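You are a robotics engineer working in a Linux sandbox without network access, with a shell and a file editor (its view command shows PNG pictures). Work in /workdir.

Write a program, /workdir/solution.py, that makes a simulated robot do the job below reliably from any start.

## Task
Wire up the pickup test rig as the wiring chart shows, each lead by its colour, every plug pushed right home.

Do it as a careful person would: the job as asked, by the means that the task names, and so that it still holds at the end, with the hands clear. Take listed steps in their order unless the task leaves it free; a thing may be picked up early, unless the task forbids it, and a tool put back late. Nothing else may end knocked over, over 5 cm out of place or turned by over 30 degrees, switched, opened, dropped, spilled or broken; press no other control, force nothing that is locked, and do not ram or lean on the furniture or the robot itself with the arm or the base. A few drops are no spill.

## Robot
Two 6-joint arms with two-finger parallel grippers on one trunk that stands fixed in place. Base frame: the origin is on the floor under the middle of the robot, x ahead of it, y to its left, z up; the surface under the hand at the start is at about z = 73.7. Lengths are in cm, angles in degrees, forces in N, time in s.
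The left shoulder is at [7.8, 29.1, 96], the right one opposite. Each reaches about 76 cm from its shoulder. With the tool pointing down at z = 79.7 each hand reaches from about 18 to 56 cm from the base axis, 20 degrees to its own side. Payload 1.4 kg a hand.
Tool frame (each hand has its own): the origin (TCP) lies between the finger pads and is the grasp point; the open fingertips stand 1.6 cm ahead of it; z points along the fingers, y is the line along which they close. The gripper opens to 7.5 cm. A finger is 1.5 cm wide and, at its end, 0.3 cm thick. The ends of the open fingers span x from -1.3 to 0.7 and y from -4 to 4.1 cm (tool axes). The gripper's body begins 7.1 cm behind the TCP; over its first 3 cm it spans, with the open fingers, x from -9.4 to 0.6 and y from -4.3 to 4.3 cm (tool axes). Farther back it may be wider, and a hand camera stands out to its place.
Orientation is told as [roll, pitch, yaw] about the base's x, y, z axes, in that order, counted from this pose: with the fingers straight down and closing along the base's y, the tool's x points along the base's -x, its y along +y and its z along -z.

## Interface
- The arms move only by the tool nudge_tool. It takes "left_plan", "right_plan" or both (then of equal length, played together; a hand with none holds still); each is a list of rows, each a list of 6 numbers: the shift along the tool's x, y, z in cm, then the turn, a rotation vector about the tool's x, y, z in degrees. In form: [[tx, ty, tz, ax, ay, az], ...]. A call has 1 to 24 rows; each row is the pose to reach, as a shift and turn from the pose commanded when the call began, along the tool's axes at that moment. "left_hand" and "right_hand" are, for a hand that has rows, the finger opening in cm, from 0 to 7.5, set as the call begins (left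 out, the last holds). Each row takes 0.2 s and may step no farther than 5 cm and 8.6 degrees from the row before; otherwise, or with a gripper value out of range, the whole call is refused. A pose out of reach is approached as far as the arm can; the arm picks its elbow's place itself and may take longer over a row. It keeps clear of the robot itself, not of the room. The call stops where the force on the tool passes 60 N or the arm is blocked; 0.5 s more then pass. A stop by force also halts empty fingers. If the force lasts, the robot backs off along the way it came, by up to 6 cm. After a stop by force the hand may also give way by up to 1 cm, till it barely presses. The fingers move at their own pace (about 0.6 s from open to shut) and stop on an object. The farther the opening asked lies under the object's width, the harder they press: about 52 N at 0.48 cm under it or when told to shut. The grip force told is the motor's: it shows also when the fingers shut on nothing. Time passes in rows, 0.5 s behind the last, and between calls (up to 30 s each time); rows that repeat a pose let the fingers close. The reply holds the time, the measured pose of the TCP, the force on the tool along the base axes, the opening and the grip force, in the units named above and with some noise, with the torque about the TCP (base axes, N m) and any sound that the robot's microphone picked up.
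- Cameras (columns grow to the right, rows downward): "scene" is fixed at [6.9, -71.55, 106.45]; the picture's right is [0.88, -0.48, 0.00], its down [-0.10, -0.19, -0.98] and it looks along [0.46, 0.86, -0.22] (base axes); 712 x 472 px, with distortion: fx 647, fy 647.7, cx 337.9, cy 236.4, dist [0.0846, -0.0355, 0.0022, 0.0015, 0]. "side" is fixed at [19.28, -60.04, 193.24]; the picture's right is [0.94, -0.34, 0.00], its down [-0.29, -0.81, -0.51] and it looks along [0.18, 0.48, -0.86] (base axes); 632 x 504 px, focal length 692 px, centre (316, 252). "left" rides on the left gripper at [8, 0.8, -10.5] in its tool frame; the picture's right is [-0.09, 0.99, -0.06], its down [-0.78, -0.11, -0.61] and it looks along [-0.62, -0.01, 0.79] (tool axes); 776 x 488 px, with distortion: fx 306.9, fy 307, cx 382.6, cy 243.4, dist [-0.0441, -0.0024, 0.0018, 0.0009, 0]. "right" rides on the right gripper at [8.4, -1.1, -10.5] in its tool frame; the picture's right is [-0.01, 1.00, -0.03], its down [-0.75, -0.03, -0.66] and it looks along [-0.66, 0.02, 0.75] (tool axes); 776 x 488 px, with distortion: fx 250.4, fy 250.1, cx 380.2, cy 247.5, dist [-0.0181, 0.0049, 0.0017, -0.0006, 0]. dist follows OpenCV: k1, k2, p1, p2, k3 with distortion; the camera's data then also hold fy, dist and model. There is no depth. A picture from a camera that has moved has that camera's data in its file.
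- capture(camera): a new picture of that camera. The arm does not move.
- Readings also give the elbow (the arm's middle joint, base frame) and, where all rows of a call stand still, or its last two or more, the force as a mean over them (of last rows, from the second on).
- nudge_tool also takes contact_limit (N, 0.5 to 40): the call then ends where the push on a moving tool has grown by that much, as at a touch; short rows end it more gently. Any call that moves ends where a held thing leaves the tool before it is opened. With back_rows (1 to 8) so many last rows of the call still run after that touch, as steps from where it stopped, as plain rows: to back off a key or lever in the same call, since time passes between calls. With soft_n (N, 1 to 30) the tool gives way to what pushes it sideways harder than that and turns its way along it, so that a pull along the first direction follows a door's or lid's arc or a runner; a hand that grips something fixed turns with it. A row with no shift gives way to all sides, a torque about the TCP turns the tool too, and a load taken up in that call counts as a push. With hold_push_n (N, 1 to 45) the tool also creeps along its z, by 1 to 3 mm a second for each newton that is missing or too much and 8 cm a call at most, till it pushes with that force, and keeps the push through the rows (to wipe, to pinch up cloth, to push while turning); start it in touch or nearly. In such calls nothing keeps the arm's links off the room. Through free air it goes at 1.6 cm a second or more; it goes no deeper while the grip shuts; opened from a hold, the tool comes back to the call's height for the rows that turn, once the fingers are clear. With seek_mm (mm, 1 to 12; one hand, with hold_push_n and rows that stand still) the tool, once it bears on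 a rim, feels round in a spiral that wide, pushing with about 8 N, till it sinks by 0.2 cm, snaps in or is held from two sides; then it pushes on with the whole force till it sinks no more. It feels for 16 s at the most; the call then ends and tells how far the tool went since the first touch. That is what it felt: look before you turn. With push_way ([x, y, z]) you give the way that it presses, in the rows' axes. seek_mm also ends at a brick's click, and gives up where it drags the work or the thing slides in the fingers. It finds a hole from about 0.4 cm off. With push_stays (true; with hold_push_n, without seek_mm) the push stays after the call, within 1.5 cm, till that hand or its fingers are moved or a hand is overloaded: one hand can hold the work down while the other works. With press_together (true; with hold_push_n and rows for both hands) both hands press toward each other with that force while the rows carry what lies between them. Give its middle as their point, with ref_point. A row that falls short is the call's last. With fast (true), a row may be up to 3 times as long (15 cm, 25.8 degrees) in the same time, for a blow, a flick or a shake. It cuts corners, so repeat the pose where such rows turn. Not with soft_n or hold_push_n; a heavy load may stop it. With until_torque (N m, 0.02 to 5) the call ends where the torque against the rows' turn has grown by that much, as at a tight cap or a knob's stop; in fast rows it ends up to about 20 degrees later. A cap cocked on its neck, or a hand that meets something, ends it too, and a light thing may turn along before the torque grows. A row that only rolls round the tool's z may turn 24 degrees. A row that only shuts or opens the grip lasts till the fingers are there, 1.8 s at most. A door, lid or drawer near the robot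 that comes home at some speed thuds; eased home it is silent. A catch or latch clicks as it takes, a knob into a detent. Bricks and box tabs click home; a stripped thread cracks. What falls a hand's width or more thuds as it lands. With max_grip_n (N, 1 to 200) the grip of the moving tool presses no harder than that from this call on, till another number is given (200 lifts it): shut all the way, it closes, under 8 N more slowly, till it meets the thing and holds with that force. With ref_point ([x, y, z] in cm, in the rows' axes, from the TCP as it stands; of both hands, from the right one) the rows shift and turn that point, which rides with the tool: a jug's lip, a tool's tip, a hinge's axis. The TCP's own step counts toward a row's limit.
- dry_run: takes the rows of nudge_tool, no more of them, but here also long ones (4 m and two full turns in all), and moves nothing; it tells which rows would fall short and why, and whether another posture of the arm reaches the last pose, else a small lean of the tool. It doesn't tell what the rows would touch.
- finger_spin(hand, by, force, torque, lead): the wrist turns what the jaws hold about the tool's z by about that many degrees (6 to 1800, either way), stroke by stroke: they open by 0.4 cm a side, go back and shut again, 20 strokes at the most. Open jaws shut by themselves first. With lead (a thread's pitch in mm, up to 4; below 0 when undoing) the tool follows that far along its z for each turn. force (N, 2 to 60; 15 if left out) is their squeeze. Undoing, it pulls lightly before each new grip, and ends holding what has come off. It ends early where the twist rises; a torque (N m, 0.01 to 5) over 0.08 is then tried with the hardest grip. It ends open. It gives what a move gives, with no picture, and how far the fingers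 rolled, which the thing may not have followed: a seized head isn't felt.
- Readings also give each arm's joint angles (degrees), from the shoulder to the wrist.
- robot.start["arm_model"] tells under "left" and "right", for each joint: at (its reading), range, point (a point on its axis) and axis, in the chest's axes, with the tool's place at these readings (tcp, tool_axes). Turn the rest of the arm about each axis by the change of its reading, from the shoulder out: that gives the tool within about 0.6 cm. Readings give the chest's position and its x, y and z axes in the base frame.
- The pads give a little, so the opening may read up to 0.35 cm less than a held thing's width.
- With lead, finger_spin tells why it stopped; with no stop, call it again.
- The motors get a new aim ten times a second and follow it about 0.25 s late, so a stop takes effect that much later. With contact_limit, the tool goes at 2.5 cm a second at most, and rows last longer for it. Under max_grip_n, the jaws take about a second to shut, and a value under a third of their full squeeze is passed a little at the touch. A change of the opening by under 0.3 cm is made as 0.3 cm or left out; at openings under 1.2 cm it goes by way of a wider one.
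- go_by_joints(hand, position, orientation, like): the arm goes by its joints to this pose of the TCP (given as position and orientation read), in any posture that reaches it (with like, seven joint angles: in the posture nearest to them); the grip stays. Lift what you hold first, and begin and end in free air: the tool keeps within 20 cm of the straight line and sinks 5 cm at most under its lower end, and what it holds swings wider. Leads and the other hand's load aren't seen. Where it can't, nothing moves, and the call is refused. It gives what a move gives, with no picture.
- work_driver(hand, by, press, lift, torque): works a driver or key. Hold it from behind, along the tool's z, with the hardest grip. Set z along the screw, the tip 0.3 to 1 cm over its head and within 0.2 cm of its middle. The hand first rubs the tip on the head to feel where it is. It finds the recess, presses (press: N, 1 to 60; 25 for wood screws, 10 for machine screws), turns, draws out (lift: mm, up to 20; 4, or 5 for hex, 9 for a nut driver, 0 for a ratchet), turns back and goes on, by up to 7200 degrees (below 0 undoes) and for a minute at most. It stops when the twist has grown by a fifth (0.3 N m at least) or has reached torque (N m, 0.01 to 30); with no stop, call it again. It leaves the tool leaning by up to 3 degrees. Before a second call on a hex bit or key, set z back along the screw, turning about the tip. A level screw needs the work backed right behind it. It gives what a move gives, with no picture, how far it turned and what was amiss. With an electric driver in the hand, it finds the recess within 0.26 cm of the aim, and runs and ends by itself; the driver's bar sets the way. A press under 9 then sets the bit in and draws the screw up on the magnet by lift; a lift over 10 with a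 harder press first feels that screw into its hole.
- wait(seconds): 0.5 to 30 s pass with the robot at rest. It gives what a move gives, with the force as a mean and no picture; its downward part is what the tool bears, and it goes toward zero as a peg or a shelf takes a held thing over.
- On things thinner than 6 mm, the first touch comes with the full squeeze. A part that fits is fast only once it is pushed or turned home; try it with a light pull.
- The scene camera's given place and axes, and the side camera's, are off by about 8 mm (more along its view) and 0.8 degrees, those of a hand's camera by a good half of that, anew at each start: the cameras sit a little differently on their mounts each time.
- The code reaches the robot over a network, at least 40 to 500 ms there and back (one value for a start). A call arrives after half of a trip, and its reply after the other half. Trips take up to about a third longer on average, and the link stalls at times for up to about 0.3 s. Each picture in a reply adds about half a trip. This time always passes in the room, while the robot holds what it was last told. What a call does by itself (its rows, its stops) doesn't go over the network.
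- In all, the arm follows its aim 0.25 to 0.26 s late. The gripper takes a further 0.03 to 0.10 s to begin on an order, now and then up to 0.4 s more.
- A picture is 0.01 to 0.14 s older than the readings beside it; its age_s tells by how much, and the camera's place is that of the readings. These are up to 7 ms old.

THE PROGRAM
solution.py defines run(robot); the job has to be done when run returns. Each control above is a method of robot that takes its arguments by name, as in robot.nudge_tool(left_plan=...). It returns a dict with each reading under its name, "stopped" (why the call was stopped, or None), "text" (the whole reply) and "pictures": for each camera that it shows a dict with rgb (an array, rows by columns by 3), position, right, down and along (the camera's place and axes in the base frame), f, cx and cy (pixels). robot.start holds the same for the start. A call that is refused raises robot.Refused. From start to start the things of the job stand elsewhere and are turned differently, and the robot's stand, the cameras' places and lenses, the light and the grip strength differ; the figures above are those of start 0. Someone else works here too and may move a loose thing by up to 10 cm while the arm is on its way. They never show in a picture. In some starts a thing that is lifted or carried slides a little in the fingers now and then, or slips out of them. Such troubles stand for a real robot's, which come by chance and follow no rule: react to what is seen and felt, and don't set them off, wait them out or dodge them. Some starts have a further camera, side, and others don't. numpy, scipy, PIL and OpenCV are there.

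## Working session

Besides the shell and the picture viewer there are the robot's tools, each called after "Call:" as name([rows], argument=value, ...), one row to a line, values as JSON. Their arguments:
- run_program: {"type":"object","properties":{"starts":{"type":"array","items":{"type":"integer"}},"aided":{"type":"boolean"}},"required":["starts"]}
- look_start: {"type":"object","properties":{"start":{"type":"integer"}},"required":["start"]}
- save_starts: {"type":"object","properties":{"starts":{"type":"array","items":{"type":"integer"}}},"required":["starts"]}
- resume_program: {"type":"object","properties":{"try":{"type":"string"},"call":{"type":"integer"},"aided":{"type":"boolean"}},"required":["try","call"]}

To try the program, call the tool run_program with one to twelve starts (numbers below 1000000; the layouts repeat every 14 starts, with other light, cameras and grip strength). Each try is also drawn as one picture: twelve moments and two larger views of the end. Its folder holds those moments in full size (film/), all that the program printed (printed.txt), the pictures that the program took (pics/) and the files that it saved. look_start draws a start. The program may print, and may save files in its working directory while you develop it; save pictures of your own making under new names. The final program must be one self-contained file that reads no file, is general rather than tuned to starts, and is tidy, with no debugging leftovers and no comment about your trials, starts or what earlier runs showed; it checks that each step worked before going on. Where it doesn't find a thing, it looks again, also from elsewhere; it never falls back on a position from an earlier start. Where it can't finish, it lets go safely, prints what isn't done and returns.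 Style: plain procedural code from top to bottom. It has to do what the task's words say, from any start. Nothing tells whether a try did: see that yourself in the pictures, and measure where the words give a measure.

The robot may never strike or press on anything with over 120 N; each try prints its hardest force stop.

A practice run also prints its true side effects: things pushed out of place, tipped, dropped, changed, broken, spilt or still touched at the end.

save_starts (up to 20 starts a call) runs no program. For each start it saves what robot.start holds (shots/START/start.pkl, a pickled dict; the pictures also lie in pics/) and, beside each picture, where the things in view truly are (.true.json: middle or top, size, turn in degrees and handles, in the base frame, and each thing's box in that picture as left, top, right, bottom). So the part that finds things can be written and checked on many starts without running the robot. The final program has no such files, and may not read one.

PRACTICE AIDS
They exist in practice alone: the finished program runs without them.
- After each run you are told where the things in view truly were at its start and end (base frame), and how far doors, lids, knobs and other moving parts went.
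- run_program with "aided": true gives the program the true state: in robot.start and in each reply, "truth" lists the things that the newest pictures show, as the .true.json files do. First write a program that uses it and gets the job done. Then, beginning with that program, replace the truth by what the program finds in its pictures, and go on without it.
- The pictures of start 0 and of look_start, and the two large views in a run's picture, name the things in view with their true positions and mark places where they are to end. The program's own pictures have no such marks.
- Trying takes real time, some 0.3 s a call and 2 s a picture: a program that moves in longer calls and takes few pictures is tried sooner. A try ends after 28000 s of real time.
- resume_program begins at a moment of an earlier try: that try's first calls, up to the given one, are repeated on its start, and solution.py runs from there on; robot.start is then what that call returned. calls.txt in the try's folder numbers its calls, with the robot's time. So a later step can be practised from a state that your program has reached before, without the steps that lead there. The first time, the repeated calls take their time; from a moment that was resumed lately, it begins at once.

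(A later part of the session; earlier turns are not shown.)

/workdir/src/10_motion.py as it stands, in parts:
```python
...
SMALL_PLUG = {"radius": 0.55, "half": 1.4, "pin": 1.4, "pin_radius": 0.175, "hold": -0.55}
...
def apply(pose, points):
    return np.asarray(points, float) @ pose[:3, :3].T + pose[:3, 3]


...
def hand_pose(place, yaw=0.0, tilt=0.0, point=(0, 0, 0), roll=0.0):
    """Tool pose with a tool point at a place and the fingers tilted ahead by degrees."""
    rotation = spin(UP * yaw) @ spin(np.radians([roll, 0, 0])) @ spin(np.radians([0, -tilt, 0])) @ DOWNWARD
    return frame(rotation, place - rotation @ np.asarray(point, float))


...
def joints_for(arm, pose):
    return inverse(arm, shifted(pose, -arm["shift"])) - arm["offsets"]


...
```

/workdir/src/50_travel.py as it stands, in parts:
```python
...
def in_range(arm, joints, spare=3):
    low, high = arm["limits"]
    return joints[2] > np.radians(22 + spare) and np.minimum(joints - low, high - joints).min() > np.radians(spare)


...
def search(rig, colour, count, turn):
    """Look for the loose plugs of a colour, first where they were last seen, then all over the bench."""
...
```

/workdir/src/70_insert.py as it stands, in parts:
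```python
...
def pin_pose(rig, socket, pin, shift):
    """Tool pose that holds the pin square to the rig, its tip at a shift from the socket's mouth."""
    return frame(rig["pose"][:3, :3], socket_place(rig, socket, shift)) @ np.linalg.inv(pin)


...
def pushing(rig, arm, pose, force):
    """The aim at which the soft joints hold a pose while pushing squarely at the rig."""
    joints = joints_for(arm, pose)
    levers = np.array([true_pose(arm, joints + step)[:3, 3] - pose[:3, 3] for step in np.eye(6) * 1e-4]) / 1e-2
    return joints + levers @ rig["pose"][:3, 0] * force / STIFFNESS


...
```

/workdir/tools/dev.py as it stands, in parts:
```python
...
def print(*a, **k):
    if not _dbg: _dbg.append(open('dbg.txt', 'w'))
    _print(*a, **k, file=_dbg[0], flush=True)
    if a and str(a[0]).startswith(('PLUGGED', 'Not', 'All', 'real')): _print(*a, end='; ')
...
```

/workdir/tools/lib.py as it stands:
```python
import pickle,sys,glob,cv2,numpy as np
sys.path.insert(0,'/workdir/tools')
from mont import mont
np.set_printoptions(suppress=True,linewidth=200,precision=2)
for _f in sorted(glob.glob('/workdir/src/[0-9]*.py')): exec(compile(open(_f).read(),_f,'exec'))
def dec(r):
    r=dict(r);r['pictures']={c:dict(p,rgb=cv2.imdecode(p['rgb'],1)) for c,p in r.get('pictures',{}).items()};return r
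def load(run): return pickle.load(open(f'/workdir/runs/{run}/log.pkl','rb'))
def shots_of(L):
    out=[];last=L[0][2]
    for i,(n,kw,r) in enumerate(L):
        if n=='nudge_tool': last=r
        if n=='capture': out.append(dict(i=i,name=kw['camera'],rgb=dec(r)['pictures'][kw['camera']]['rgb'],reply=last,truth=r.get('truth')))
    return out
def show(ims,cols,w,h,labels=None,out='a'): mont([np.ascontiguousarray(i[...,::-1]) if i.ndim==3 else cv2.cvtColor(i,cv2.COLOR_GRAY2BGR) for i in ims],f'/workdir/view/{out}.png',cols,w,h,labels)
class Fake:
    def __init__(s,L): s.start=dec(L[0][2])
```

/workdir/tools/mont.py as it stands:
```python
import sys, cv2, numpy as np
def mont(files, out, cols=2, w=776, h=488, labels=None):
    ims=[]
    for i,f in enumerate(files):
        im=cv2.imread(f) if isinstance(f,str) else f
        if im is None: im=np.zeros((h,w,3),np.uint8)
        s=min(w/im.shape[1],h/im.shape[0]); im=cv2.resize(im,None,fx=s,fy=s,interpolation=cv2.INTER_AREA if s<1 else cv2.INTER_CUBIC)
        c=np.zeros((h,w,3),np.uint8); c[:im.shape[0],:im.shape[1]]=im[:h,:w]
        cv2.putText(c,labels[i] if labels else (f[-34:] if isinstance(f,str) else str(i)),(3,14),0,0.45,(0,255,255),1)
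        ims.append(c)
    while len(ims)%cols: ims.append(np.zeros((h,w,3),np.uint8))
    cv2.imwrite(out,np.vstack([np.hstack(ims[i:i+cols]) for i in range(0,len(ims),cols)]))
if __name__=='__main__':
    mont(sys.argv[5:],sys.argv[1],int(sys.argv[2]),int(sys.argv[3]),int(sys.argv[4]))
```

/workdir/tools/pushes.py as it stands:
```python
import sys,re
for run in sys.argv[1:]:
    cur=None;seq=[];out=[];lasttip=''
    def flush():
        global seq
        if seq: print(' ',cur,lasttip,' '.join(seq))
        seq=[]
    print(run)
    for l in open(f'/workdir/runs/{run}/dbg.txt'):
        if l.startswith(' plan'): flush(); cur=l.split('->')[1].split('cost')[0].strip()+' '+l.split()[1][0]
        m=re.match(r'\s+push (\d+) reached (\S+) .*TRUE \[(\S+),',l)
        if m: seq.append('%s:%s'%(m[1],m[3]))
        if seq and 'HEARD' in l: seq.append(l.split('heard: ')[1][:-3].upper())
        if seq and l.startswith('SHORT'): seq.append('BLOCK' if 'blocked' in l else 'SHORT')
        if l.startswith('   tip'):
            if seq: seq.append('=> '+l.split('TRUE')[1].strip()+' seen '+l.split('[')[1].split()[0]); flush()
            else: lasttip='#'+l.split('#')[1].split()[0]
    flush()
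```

```bash
cd /workdir && for r in 018 019; do echo == $r; grep -v "^    down\|seen" runs/${r}_start0/dbg.txt | cut -c1-200 | tail -32; done; ls runs/019_start0 runs/019_start0/pics | head -40
```

```text
== 018
SHORT left stopped in row 7 (left hand): the arm was blocked; the commanded pose is now the measured one False ['time_s: 227.6', "left joints allow a turn about the tool's z of: [130.0, -110.0]", 'sto
pulse 34 [ 1.26 -0.06  0.23] [ 0.9  1.4 -4.8] TRUE [50.8, 26.3, 77.9] 5 90 t 227.6 stopped in row 7 (left hand): the arm was blocked; the commanded pose is now the measured one ['stopped in row 7 (lef
12 [1.73 0.02 0.33] [-12.6  -0.5   2.8] TRUE [50.8, 26.3, 77.8] 5 91 t 229.4 None []
SHORT left stopped in row 7 (left hand): the arm was blocked; the commanded pose is now the measured one False ['time_s: 231.4', "left joints allow a turn about the tool's z of: [130.0, -110.0]", 'sto
pulse 40 [ 1.24 -0.08  0.26] [ 1.8 -0.7 -5.1] TRUE [50.7, 26.3, 77.9] 5 90 t 231.4 stopped in row 7 (left hand): the arm was blocked; the commanded pose is now the measured one ['stopped in row 7 (lef
12 [ 1.69 -0.01  0.31] [-14.7  -0.7   1.9] TRUE [50.8, 26.3, 77.9] 5 91 t 233.2 None []
18 [ 1.93 -0.01  0.45] [-19.5  -2.9   0.9] TRUE [50.9, 26.3, 77.8] 5 91 t 234.7 None []
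creep 19 [ 1.95 -0.    0.44] [-18.6  -2.4   0.1] TRUE [50.9, 26.3, 77.8] 5 91 t 235.7 None []
creep 20 [1.98 0.   0.44] [-18.6  -1.8  -0.4] TRUE [50.9, 26.3, 77.8] 5 91 t 236.7 None []
creep 21 [ 2.05 -0.03  0.49] [-20.1  -3.1  -1.7] TRUE [50.9, 26.3, 77.8] 5 91 t 237.6 None []
creep 22 [ 2.09 -0.01  0.53] [-22.1  -1.6  -1.2] TRUE [51.0, 26.3, 77.8] 4 91 t 238.6 None []
SHORT left stopped in row 1 (left hand): the arm was blocked; the commanded pose is now the measured one False ['time_s: 240.1', "left joints allow a turn about the tool's z of: [130.0, -110.0]", 'sto
creep 23 [ 1.42 -0.06  0.13] [ 1.1 -1.  -3.4] TRUE [50.9, 26.3, 77.9] 5 91 t 240.1 stopped in row 1 (left hand): the arm was blocked; the commanded pose is now the measured one ['stopped in row 1 (lef
holdpush [ 1.85 -0.04 -0.09] [-0.5  0.3 -1.5] TRUE [51.3, 26.3, 78.0] 7 88 t 242.7 stopped in row 10 (left hand): the arm was blocked (hand on something outside); the commanded pose is now the measure
Traceback (most recent call last):
  File "solution.py", line 1241, in run
    try: _run(ROBOT)
         ~~~~^^^^^^^
  File "solution.py", line 1205, in run
    wire_lead(rig, colour, ends)
    ~~~~~~~~~^^^^^^^^^^^^^^^^^^^
  File "solution.py", line 1187, in wire_lead
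    elif plug_in(rig, step["arm"], step["socket"], grip):
         ~~~~~~~^^^^^^^^^^^^^^^^^^^^^^^^^^^^^^^^^^^^^^^^
  File "solution.py", line 1148, in plug_in
    if push_home(rig, arm, socket, colour, pin, aim, tip):
       ~~~~~~~~~^^^^^^^^^^^^^^^^^^^^^^^^^^^^^^^^^^^^^^^^^
  File "solution.py", line 1305, in push_home
    raise SystemError
SystemError

real 92 s, cpu 3 s, calls 40
== 019
shut [ 1.13 -0.09  0.12] [-0.3 -1.   1. ] TRUE [50.8, 26.2, 77.8] 5 92 t 225.8 None []
0.97
14 [1.5  0.03 0.36] [-16.5  -0.2   1. ] TRUE [50.9, 26.2, 77.8] 4 92 t 228.2 None []
creep 16 [1.54 0.03 0.39] [-17.3  -1.8   0.7] TRUE [50.9, 26.3, 77.8] 4 92 t 229.2 None []
creep 18 [ 1.6  -0.    0.37] [-18.5  -2.5   2.7] TRUE [50.9, 26.3, 77.8] 4 92 t 230.1 None []
creep 20 [1.69 0.01 0.47] [-20.6  -1.3   0.5] TRUE [50.9, 26.3, 77.8] 4 92 t 231.1 None []
creep 22 [1.73 0.01 0.51] [-21.1  -1.8  -0.4] TRUE [50.9, 26.3, 77.8] 4 92 t 232.1 None []
creep 24 [1.77 0.05 0.52] [-20.   -1.6  -2.7] TRUE [51.0, 26.3, 77.8] 4 92 t 233.1 None []
creep 26 [1.84 0.02 0.58] [-23.5  -2.2  -1.1] TRUE [51.0, 26.3, 77.8] 4 92 t 234.0 None []
  HEARD ['heard: snap']
creep 28 [2.09 0.   0.63] [-14.3  -2.1  -7.3] TRUE [51.3, 26.3, 77.8] 4 92 t 235.0 None ['heard: snap']
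creep 30 [2.27 0.03 0.68] [-23.5  -1.8  -3.7] TRUE [51.4, 26.3, 77.8] 4 92 t 235.9 None []
SHORT left stopped in row 1 (left hand): the arm was blocked; the commanded pose is now the measured one False []
creep 32 [ 1.75 -0.06  0.13] [-4.5  0.2  2.8] TRUE [51.4, 26.3, 77.8] 4 92 t 237.4 stopped in row 1 (left hand): the arm was blocked; the commanded pose is now the measured one []
Traceback (most recent call last):
  File "solution.py", line 1241, in run
    try: _run(ROBOT)
         ~~~~^^^^^^^
  File "solution.py", line 1205, in run
    wire_lead(rig, colour, ends)
    ~~~~~~~~~^^^^^^^^^^^^^^^^^^^
  File "solution.py", line 1187, in wire_lead
    elif plug_in(rig, step["arm"], step["socket"], grip):
         ~~~~~~~^^^^^^^^^^^^^^^^^^^^^^^^^^^^^^^^^^^^^^^^
  File "solution.py", line 1148, in plug_in
    if push_home(rig, arm, socket, colour, pin, aim, tip):
       ~~~~~~~~~^^^^^^^^^^^^^^^^^^^^^^^^^^^^^^^^^^^^^^^^^
  File "solution.py", line 1308, in push_home
    raise SystemError
SystemError

real 82 s, cpu 3 s, calls 44
runs/019_start0:
calls.txt
dbg.txt
faces.pkz
film
film.png
log.pkl
pics
printed.txt
solution.py
state0122.pkz

runs/019_start0/pics:
150_left.json
150_left.png
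154_left.json
154_left.png
157_left.json
157_left.png
165_left.json
165_left.png
169_left.json
169_left.png
171_left.json
171_left.png
173_left.json
173_left.png
182_left.json
182_left.png
183_scene.json
183_scene.png
185_left.json
185_left.png
```

View /workdir/start0/pics/000_side.png

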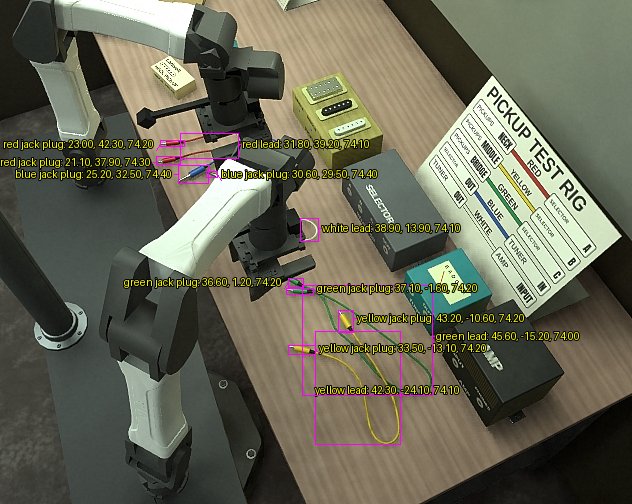

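```bash
cd /workdir && python3 tools/pushes.py 016_start0 016_start1 016_start10 016_start8 | awk '{k=$1 $2; if (c[k]++<2 || NF==1) print; if (NF==1) delete c}' | cut -c1-190 | head -50
python3 - <<'E'
import json,glob,collections
S=collections.defaultdict(set)
for f in glob.glob('/workdir/shots/*/pics/*.true.json'):
    for t in json.load(open(f)):
        if 'jack plug' in t['name']: S[t['name']].add(tuple(t['size']))
for k,v in S.items(): print(k,sorted(v)[:6],len(v))
E
```

```text
016_start0
  NECK l #149 0:50.0 2:50.3 5:50.4 8:50.8 12:50.8 16:50.9 19:50.9 22:50.9 BLOCK => [50.9, 26.3, 77.9] 5 91 seen 1.3
  NECK l #163 0:50.1 2:50.2 5:50.4 8:50.8 12:50.8 16:50.8 19:50.9 22:50.9 BLOCK => [50.9, 26.3, 77.8] 3 93 seen 1.28
  A l #971 0:51.3 2:51.3 5:51.5 6:51.6 10:51.9 14:52.0 17:52.0 20:52.1 24:52.1 BLOCK => [52.1, 14.3, 77.8] 5 92 seen 1.13
  B l #1093 0:51.5 2:51.6 5:51.6 8:51.7 12:52.4 16:52.4 19:52.5 22:52.6 26:52.6 SNAP BLOCK => [52.8, 9.7, 77.9] 4 89 seen 1.87
  MIDDLE l #1181 0:49.3 2:49.4 5:49.4 8:49.4 12:49.4 16:49.4 19:49.4 22:49.4 BLOCK => [49.4, 32.4, 78.0] 6 90 seen 0.57
  MIDDLE l #1197 0:49.3 2:49.7 3:49.8 6:49.8 10:50.0 14:50.2 17:50.2 20:50.3 24:50.3 BLOCK => [50.3, 32.2, 77.8] 4 92 seen 1.48
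  C l #1894 0:52.0 2:52.3 3:52.4 6:52.5 10:52.8 14:52.9 17:52.9 20:53.0 24:53.0 28:53.0 BLOCK => [53.0, 5.0, 77.8] 8 92 seen 1.42
  C l #1957 0:52.1 2:52.2 5:52.4 8:52.8 12:52.9 16:52.9 19:53.0 22:53.0 SNAP => [53.4, 5.0, 77.9] 6 91 seen 1.64
  BRIDGE l #2013 0:48.9 2:48.9 5:48.9 8:49.0 12:49.6 14:49.7 17:49.7 20:49.8 BLOCK => [49.8, 38.2, 77.9] 185 90 seen 1.34
  BRIDGE l #2029 0:48.9 2:49.1 5:49.2 8:49.3 12:49.6 16:49.7 19:49.7 22:49.7 BLOCK => [49.8, 38.2, 77.8] 181 92 seen 1.34
  selector OUT r #2554 0:51.4 2:52.3 3:52.5 4:52.5 8:52.5 12:52.5 15:52.6 18:52.6 22:52.6 BLOCK => [52.6, -1.0, 78.1] -1 87 seen 1.59
  selector OUT r #2569 0:51.5 2:52.2 3:52.6 4:52.6 8:53.1 10:53.3 13:53.4 16:53.4 20:53.5 24:53.5 27:54.2 SNAP BLOCK => [54.4, -0.8, 77.9] 5 90 seen 3.4
  IN r #2741 0:52.0 2:52.5 3:52.5 6:52.5 10:52.5 14:52.5 17:52.5 20:52.5 BLOCK => [52.5, -11.1, 78.1] 17 83 seen 0.81
  IN r #2755 0:51.9 2:52.9 3:53.5 4:53.5 8:53.5 12:53.5 15:53.5 18:53.6 22:53.6 BLOCK => [53.6, -11.0, 78.0] 10 87 seen 2.21
  tuner OUT r #3855 0:52.1 2:53.1 3:53.1 6:53.1 10:53.1 14:53.1 17:53.1 20:53.1 BLOCK => [52.8, -16.3, 78.2] 225 79 seen 0.62
  tuner OUT r #3873 0:52.3 2:53.0 3:53.1 6:53.1 10:53.1 14:53.1 17:53.8 18:53.8 22:53.8 BLOCK => [53.8, -16.4, 78.2] 210 84 seen 1.97
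  INPUT r #4059 0:54.1 2:54.9 3:55.1 6:55.8 8:55.8 12:55.8 15:55.9 18:56.0 22:56.0 BLOCK => [56.0, -26.5, 77.9] 186 89 seen 2.06
  INPUT r #4074 0:54.3 2:54.9 3:55.1 6:55.2 10:55.6 12:55.8 15:55.8 18:55.9 22:56.0 BLOCK => [55.9, -26.5, 77.8] 185 91 seen 1.98
016_start1
  A l #139 0:47.1 2:47.1 5:47.2 8:47.8 12:47.9 16:47.9 19:48.0 22:48.0 SNAP BLOCK => [48.4, 11.1, 78.8] -5 92 seen 1.86
  B l #305 0:46.8 2:46.8 5:46.8 8:47.6 10:47.6 14:47.7 17:47.8 20:47.8 24:47.8 BLOCK => [47.9, 6.4, 78.8] 0 92 seen 1.51
  B l #376 0:46.8 2:47.1 3:47.1 6:47.5 10:47.6 14:47.7 17:47.8 SNAP => [48.1, 6.4, 78.8] -3 90 seen 1.86
  MIDDLE l #431 0:48.1 2:48.4 5:48.6 8:48.9 12:48.9 16:49.0 19:49.0 22:49.1 SNAP BLOCK => [49.4, 29.0, 78.8] 0 90 seen 1.77
  selector OUT r #783 0:45.0 2:46.0 3:46.1 6:46.2 10:46.8 12:46.9 15:46.9 18:46.9 22:47.1 26:47.6 SNAP BLOCK => [48.0, -4.2, 78.8] -4 90 seen 3.48
  IN r #826 0:43.8 2:44.5 3:45.1 4:45.3 8:45.3 12:45.3 15:45.3 18:45.3 22:45.3 26:45.3 BLOCK => [45.2, -14.1, 78.6] 3 94 seen 1.89
  IN r #842 0:43.8 2:44.4 3:45.0 4:45.4 6:45.6 10:45.6 13:45.6 16:45.8 20:45.8 24:46.3 27:46.3 BLOCK => [46.3, -14.2, 78.8] -2 91 seen 2.98
016_start10
  NECK l #139 0:53.0 2:53.0 5:53.1 8:53.4 12:53.8 16:53.8 19:53.9 22:53.9 BLOCK => [54.0, 11.6, 77.7] -24 87 seen 1.41
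  NECK l #203 0:52.9 2:53.1 5:53.4 8:53.7 12:53.8 16:53.8 19:53.9 22:53.9 BLOCK => [54.1, 11.6, 77.7] 191 88 seen 1.55
  B r #624 0:51.7 2:51.8 5:52.1 6:52.2 10:52.5 14:52.5 17:52.5 20:52.6 24:52.7 28:52.8 SNAP BLOCK => [53.1, -5.1, 77.6] -5 90 seen 1.72
  MIDDLE l #678 0:53.4 2:53.4 5:53.4 8:53.4 12:53.4 16:53.4 => [53.4, 17.5, 77.2] -11 84 seen 0.39
  MIDDLE l #692 0:53.5 2:53.7 3:53.8 6:53.9 10:54.0 14:54.2 17:54.2 20:54.3 24:54.3 BLOCK => [54.3, 17.6, 77.7] -9 86 seen 1.23
  C r #1292 0:51.6 2:51.6 5:51.8 8:52.1 12:52.1 16:52.2 19:52.2 22:52.3 26:52.3 BLOCK => [52.3, -9.8, 77.5] 0 92 seen 1.17
  C r #1529 0:52.2 4:52.2 7:52.2 10:52.2 14:52.2 => [52.2, -9.7, 77.5] 3 94 seen -0.15
  selector OUT r #1671 0:48.8 2:49.9 3:50.5 4:50.5 8:50.5 12:50.5 15:50.5 18:50.5 22:50.5 BLOCK => [50.5, -15.6, 78.0] -46 83 seen 2.13
  selector OUT r #1688 0:48.9 2:49.9 3:50.8 4:50.8 8:50.8 12:50.8 15:50.8 18:50.8 22:50.8 BLOCK => [50.8, -15.6, 77.8] -27 86 seen 2.39
  IN r #1990 0:49.2 2:49.2 5:50.0 6:50.5 8:50.8 10:50.8 13:50.9 16:50.9 20:51.0 BLOCK => [51.0, -25.6, 77.7] 177 89 seen 2.16
  tuner OUT r #2079 0:48.7 2:49.5 3:49.7 6:49.8 10:50.3 12:50.4 15:50.5 18:50.5 22:50.7 BLOCK => [50.8, -31.0, 77.6] -4 90 seen 2.68
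  INPUT r #2120 0:48.0 2:48.0 5:48.0 8:48.0 12:48.8 14:48.8 17:48.8 20:48.8 BLOCK => [48.8, -41.2, 77.8] 150 86 seen 1.26
  INPUT r #2138 0:47.9 2:47.9 5:47.9 8:47.9 12:47.9 16:48.8 17:48.8 20:48.8 BLOCK => [48.8, -41.2, 77.8] 151 86 seen 1.28
016_start8
  NECK l #136 0:47.3 2:48.0 3:48.0 6:48.1 10:48.2 14:48.2 17:48.3 20:48.3 24:48.3 BLOCK => [48.3, 31.2, 79.2] -19 84 seen 1.56
  NECK l #155 0:47.3 2:47.9 3:48.0 6:48.1 10:48.1 14:48.2 17:48.4 20:48.4 24:48.4 BLOCK => [48.4, 31.2, 79.1] -16 85 seen 1.67
  A l #341 0:46.7 2:46.7 5:46.8 8:47.5 12:47.5 16:47.5 19:47.6 22:47.7 SNAP BLOCK => [48.0, 19.2, 79.0] -5 89 seen 1.85
  B l #398 0:45.7 2:46.5 3:46.6 6:46.6 10:46.7 14:46.7 17:47.1 20:47.1 24:47.2 BLOCK => [47.1, 14.6, 79.0] -9 87 seen 1.83
  B l #413 0:45.8 2:46.5 3:46.6 6:46.6 10:46.7 14:46.7 17:46.7 20:47.1 24:47.1 BLOCK => [47.1, 14.6, 79.1] -10 86 seen 1.82
  MIDDLE l #1143 0:48.1 2:48.5 3:48.5 6:48.6 10:48.7 14:49.0 17:49.1 20:49.1 24:49.2 BLOCK => [49.0, 37.1, 78.9] -3 91 seen 1.33
  MIDDLE l #1156 0:48.2 2:48.5 3:48.5 6:48.6 10:48.7 14:49.0 17:49.1 20:49.1 24:49.1 BLOCK => [49.0, 37.2, 78.9] -5 90 seen 1.32
  selector OUT l #1544 0:43.8 2:44.7 3:45.3 4:45.4 8:45.4 12:46.0 15:46.1 18:46.1 22:46.2 26:46.2 BLOCK => [46.1, 4.0, 78.9] 172 90 seen 2.74Traceback (most recent call last):
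  File "<stdin>", line 5, in <module>
TypeError: string indices must be integers, not 'str'
```

```bash
cd /workdir && cat > /tmp/a.py <<'E'
exec(open('/workdir/tools/lib.py').read())
import json,glob,collections,gzip
S=collections.defaultdict(set);X=[]
for f in glob.glob('/workdir/shots/*/pics/*.true.json'):
    d=json.load(open(f)); T=d if isinstance(d,list) else next(v for v in d.values() if isinstance(v,list))
    for t in T:
        if 'jack plug' in t['name']: S[t['name']].add(tuple(t['size'])); X.append((t['centre'][0],t['centre'][1],int(f.split('/')[3])%14,t['name'].split()[0],round(t['yaw']+90)))
for k,v in S.items(): print(k,sorted(v)[:6],len(v))
print(sorted(set(X))[:25])
def state(run,n):
    rig=pickle.load(gzip.open(f'/workdir/runs/{run}/state{n:04d}.pkz'));return rig
rig=state('016_start0',122);arm=rig['arms'][0]
def pinf(tilt,roll,shape=SMALL_PLUG,deep=0.35):
    pose=hand_pose(np.array([shape['hold']-shape['half']-shape['pin'],0,0]),0,tilt,(0,0,0.7),roll);return np.linalg.inv(pose)
for s,a in (('NECK',0),('BRIDGE',0),('C',0),('selector OUT',1),('INPUT',1)):
  arm=rig['arms'][a];print(s)
  for tilt in (35,58,62):
    o=[]
    for roll in (0,20,-20,40,-40,55,-55):
        p=pin_pose(rig,s,pinf(tilt,roll),(1.4,0,0));j=joints_for(arm,p);d=pushing(rig,arm,p,1)-j
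        o.append('%d:%.0f/%.1f%s'%(roll,0.5/np.abs(d).max(),(p@arm['mount'])[2,3]-rig['bench'],'' if in_range(arm,j,1) else 'X')+('' if in_range(arm,j+d*min(42,0.45/np.abs(d).max()),0) else 'c'))
    print('  ',tilt,' '.join(o))
print(np.degrees(arm['limits']))
E
python3 /tmp/a.py
```

```text
red jack plug [(1.1, 1.1, 5.2)] 1
yellow jack plug [(1.1, 1.1, 5.2)] 1
green jack plug [(1.1, 1.1, 5.2)] 1
blue jack plug [(1.4, 1.4, 7.4)] 1
white jack plug [(1.4, 1.4, 7.4)] 1
[(15.8, 46.6, 6, 'red', 164), (16.5, 6.1, 6, 'green', 92), (18.1, 40.3, 2, 'blue', 180), (18.1, 40.3, 2, 'blue', 181), (18.5, 35.8, 6, 'blue', 172), (18.5, 48.9, 6, 'red', 174), (18.6, -0.6, 3, 'yellow', 83), (18.9, 6.5, 8, 'green', 61), (19.3, 34.2, 12, 'blue', 214), (19.6, 28.9, 3, 'blue', 202), (19.6, 29.0, 3, 'blue', 201), (19.8, 11.9, 8, 'green', -46), (19.9, 45.1, 9, 'red', 244), (20.1, 43.7, 7, 'red', 149), (20.4, 12.0, 6, 'green', 131), (20.5, 31.0, 9, 'blue', 176), (20.5, 36.6, 11, 'blue', 205), (20.6, -9.3, 13, 'yellow', 110), (20.6, 13.1, 3, 'white', 192), (20.7, 3.9, 2, 'yellow', 130), (20.7, 13.3, 3, 'white', 188), (20.8, 46.0, 13, 'blue', 183), (21.1, 37.9, 0, 'red', 181), (21.1, 42.0, 13, 'blue', 184), (21.2, 49.6, 2, 'blue', 163)]
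NECK
   35 0:23/8.8 20:25/9.0 -20:24/8.2 40:29/8.5 -40:28/7.0 55:35/7.8 -55:35/5.9
   58 0:31/3.4 20:34/3.8 -20:33/3.0 40:41/4.3 -40:39/2.8c 55:53/4.7 -55:51/2.8c
   62 0:34/2.4 20:37/2.9 -20:35/2.1 40:45/3.6 -40:43/2.1c 55:58/4.1 -55:55/2.2c
BRIDGE
   35 0:23/8.8 20:24/9.0 -20:24/8.2 40:28/8.5 -40:28/7.0 55:35/7.8 -55:35/5.9
   58 0:31/3.4 20:32/3.8 -20:33/3.0 40:39/4.3 -40:40/2.8 55:51/4.7c -55:52/2.8
   62 0:33/2.4 20:35/2.9 -20:36/2.1 40:42/3.6c -40:43/2.1 55:56/4.1c -55:57/2.2c
C
   35 0:28/8.8 20:30/9.0 -20:28/8.2 40:0/8.5Xc -40:32/7.0 55:0/7.8Xc -55:38/5.9
   58 0:39/3.4 20:42/3.8 -20:40/3.0 40:49/4.3 -40:47/2.8 55:59/4.7 -55:46/2.8
   62 0:43/2.4 20:46/2.9 -20:44/2.1 40:54/3.6 -40:52/2.1 55:66/4.1 -55:49/2.2c
selector OUT
   35 0:26/8.4 20:26/7.8 -20:28/8.6 40:30/6.7 -40:0/8.2Xc 55:39/5.7 -55:0/7.6Xc
   58 0:35/3.1 20:36/2.7 -20:38/3.5 40:43/2.6 -40:45/4.1 55:47/2.6c -55:56/4.5
   62 0:38/2.1 20:40/1.9 -20:41/2.7 40:47/1.9 -40:50/3.4 55:51/2.1c -55:63/4.0
INPUT
   35 0:23/8.4 20:24/7.8 -20:24/8.6 40:28/6.7 -40:28/8.2 55:34/5.7 -55:34/7.6
   58 0:30/3.1 20:32/2.7 -20:32/3.5 40:39/2.6 -40:39/4.1 55:51/2.6 -55:51/4.5
   62 0:33/2.1 20:35/1.9 -20:35/2.7 40:43/1.9 -40:43/3.4c 55:57/2.1c -55:56/4.0c
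[[-160.5   -87.97  -11.84  -74.17  -88.   -118.  ]
 [ 160.5   118.03  161.16  101.83   88.    118.  ]]
```

```bash
cd /workdir && cat tools/colfit.py && cat > /tmp/a.py <<'E'
exec(open('/workdir/tools/lib.py').read())
import re
rows=[]
for run in ('021_start0','021_start1'):
    for opening,poses,text in pickle.load(open(f'/workdir/runs/{run}/probe.pkl','rb')):
        if len(rows)<2 and 'short' in text: print(text[:500])
        m=re.search(r'rows? (\d+)',text) if 'short' in text else None
        k=int(m[1])-1 if m else len(poses)
        if k<6: continue
        p=poses[k-1];tips=apply(p,[[0,opening/2,1.6],[0,-opening/2,1.6]]);t=tips[tips[:,0].argmin()]
        rows.append((*t,k==len(poses)))
R=np.array(rows);R=R[(R[:,2]<80)&(np.abs(R[:,1])<40)];print(R[np.argsort(R[:,0])][:15])
E
python3 /tmp/a.py
```

```text
exec(open('/workdir/tools/lib.py').read())
import re,collections
from scipy.optimize import minimize
X=[];Y=[];O=[];S=[];why=collections.Counter();C=[];R0=[]
for run in('021_start0','021_start1'):
    a=make_arm(Fake(load(run)),'left');print(a['mount'][:3,3])
    for op,P,t in pickle.load(open(f'/workdir/runs/{run}/probe.pkl','rb')):
        m=re.search(r'\(row (\d+): ([^;]*); short by (\S+) cm and (\S+)',t);k=int(m[1])-1 if m else len(P)
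        why[m[2] if m else None]+=1
        for j in range(max(k-3,0),k): X.append(P[j]);Y.append(1);O.append(op);C.append(a['mount'][:3,3]);R0.append(run)
        if m and "body" in m[2] and k>5:
            X.append(shifted(P[k],np.array([max(float(m[3])-0.6,0),0,0])));Y.append(-1);O.append(op);C.append(a['mount'][:3,3]);R0.append(run)
print(why)
X=np.array(X);Y=np.array(Y);O=np.array(O);C=np.array(C)
pickle.dump((X,Y,O,C),open('/tmp/col.pkl','wb'))
cam=np.einsum('nij,nj->ni',X[:,:3,:3],C)+X[:,:3,3]
im=np.full((700,1500,3),255,np.uint8)
for c,y,x in zip(cam,Y,X):
    if y<0:
        f=x[0,0]<-0.5
        col=tuple(int(v) for v in cv2.applyColorMap(np.uint8([[np.clip((c[0]-5)/20,0,1)*255]]),cv2.COLORMAP_JET)[0,0])
        if f: cv2.putText(im,'%.0f'%c[0],(int((c[1]+25)*16),int((112-c[2])*17)),0,0.45,col,1)
for y in range(-20,70,10): cv2.putText(im,str(y),((y+25)*16,690),0,0.5,(0,0,0))
for z in range(75,112,5): cv2.putText(im,str(z),(0,(112-z)*17),0,0.5,(0,0,0))
cv2.imwrite('/workdir/view/a.png',im)
left hand would fall short: row 18, 19, 20, 21, 22, 23 (row 18: the arm would meet the robot's body; short by 1.5 cm and 0.0 degrees; no clear posture reaches the last pose from here)
left hand would fall short: row 18, 19, 20, 21, 22, 23 (row 18: the arm would meet the robot's body; short by 0.7 cm and 0.0 degrees; no clear posture reaches the last pose from here)
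[[14.71 -6.18 73.16  0.  ]
 [15.48  8.97 74.86  0.  ]
 [15.75  4.41 74.23  0.  ]
 [16.2  13.   75.76  0.  ]
 [16.22 11.7  77.9   0.  ]
 [16.22 36.36 77.3   0.  ]
 [16.24 38.48 77.43  0.  ]
 [16.29  7.37 77.96  0.  ]
 [16.35 25.23 74.96  0.  ]
 [16.35 17.65 75.81  0.  ]
 [16.36 38.41 74.54  0.  ]
 [16.44 16.65 74.58  0.  ]
 [16.44 32.98 75.15  0.  ]
 [16.46 14.04 76.13  0.  ]
 [16.49 14.92 75.94  0.  ]]
```

```bash
cd /workdir && ls shots/6/pics; python3 - <<'E'
import cv2,glob,numpy as np
ims=[cv2.resize(cv2.imread(f),(776,488)) for f in sorted(glob.glob('/workdir/shots/6/pics/*.png'))]
while len(ims)<4: ims.append(ims[0]*0)
cv2.imwrite('/workdir/view/a.png',np.vstack([np.hstack(ims[:2]),np.hstack(ims[2:4])]))
E
```

```text
000_left.json
000_left.png
000_left.true.json
000_right.json
000_right.png
000_right.true.json
000_scene.json
000_scene.png
000_scene.true.json
000_side.json
000_side.png
000_side.true.json
```

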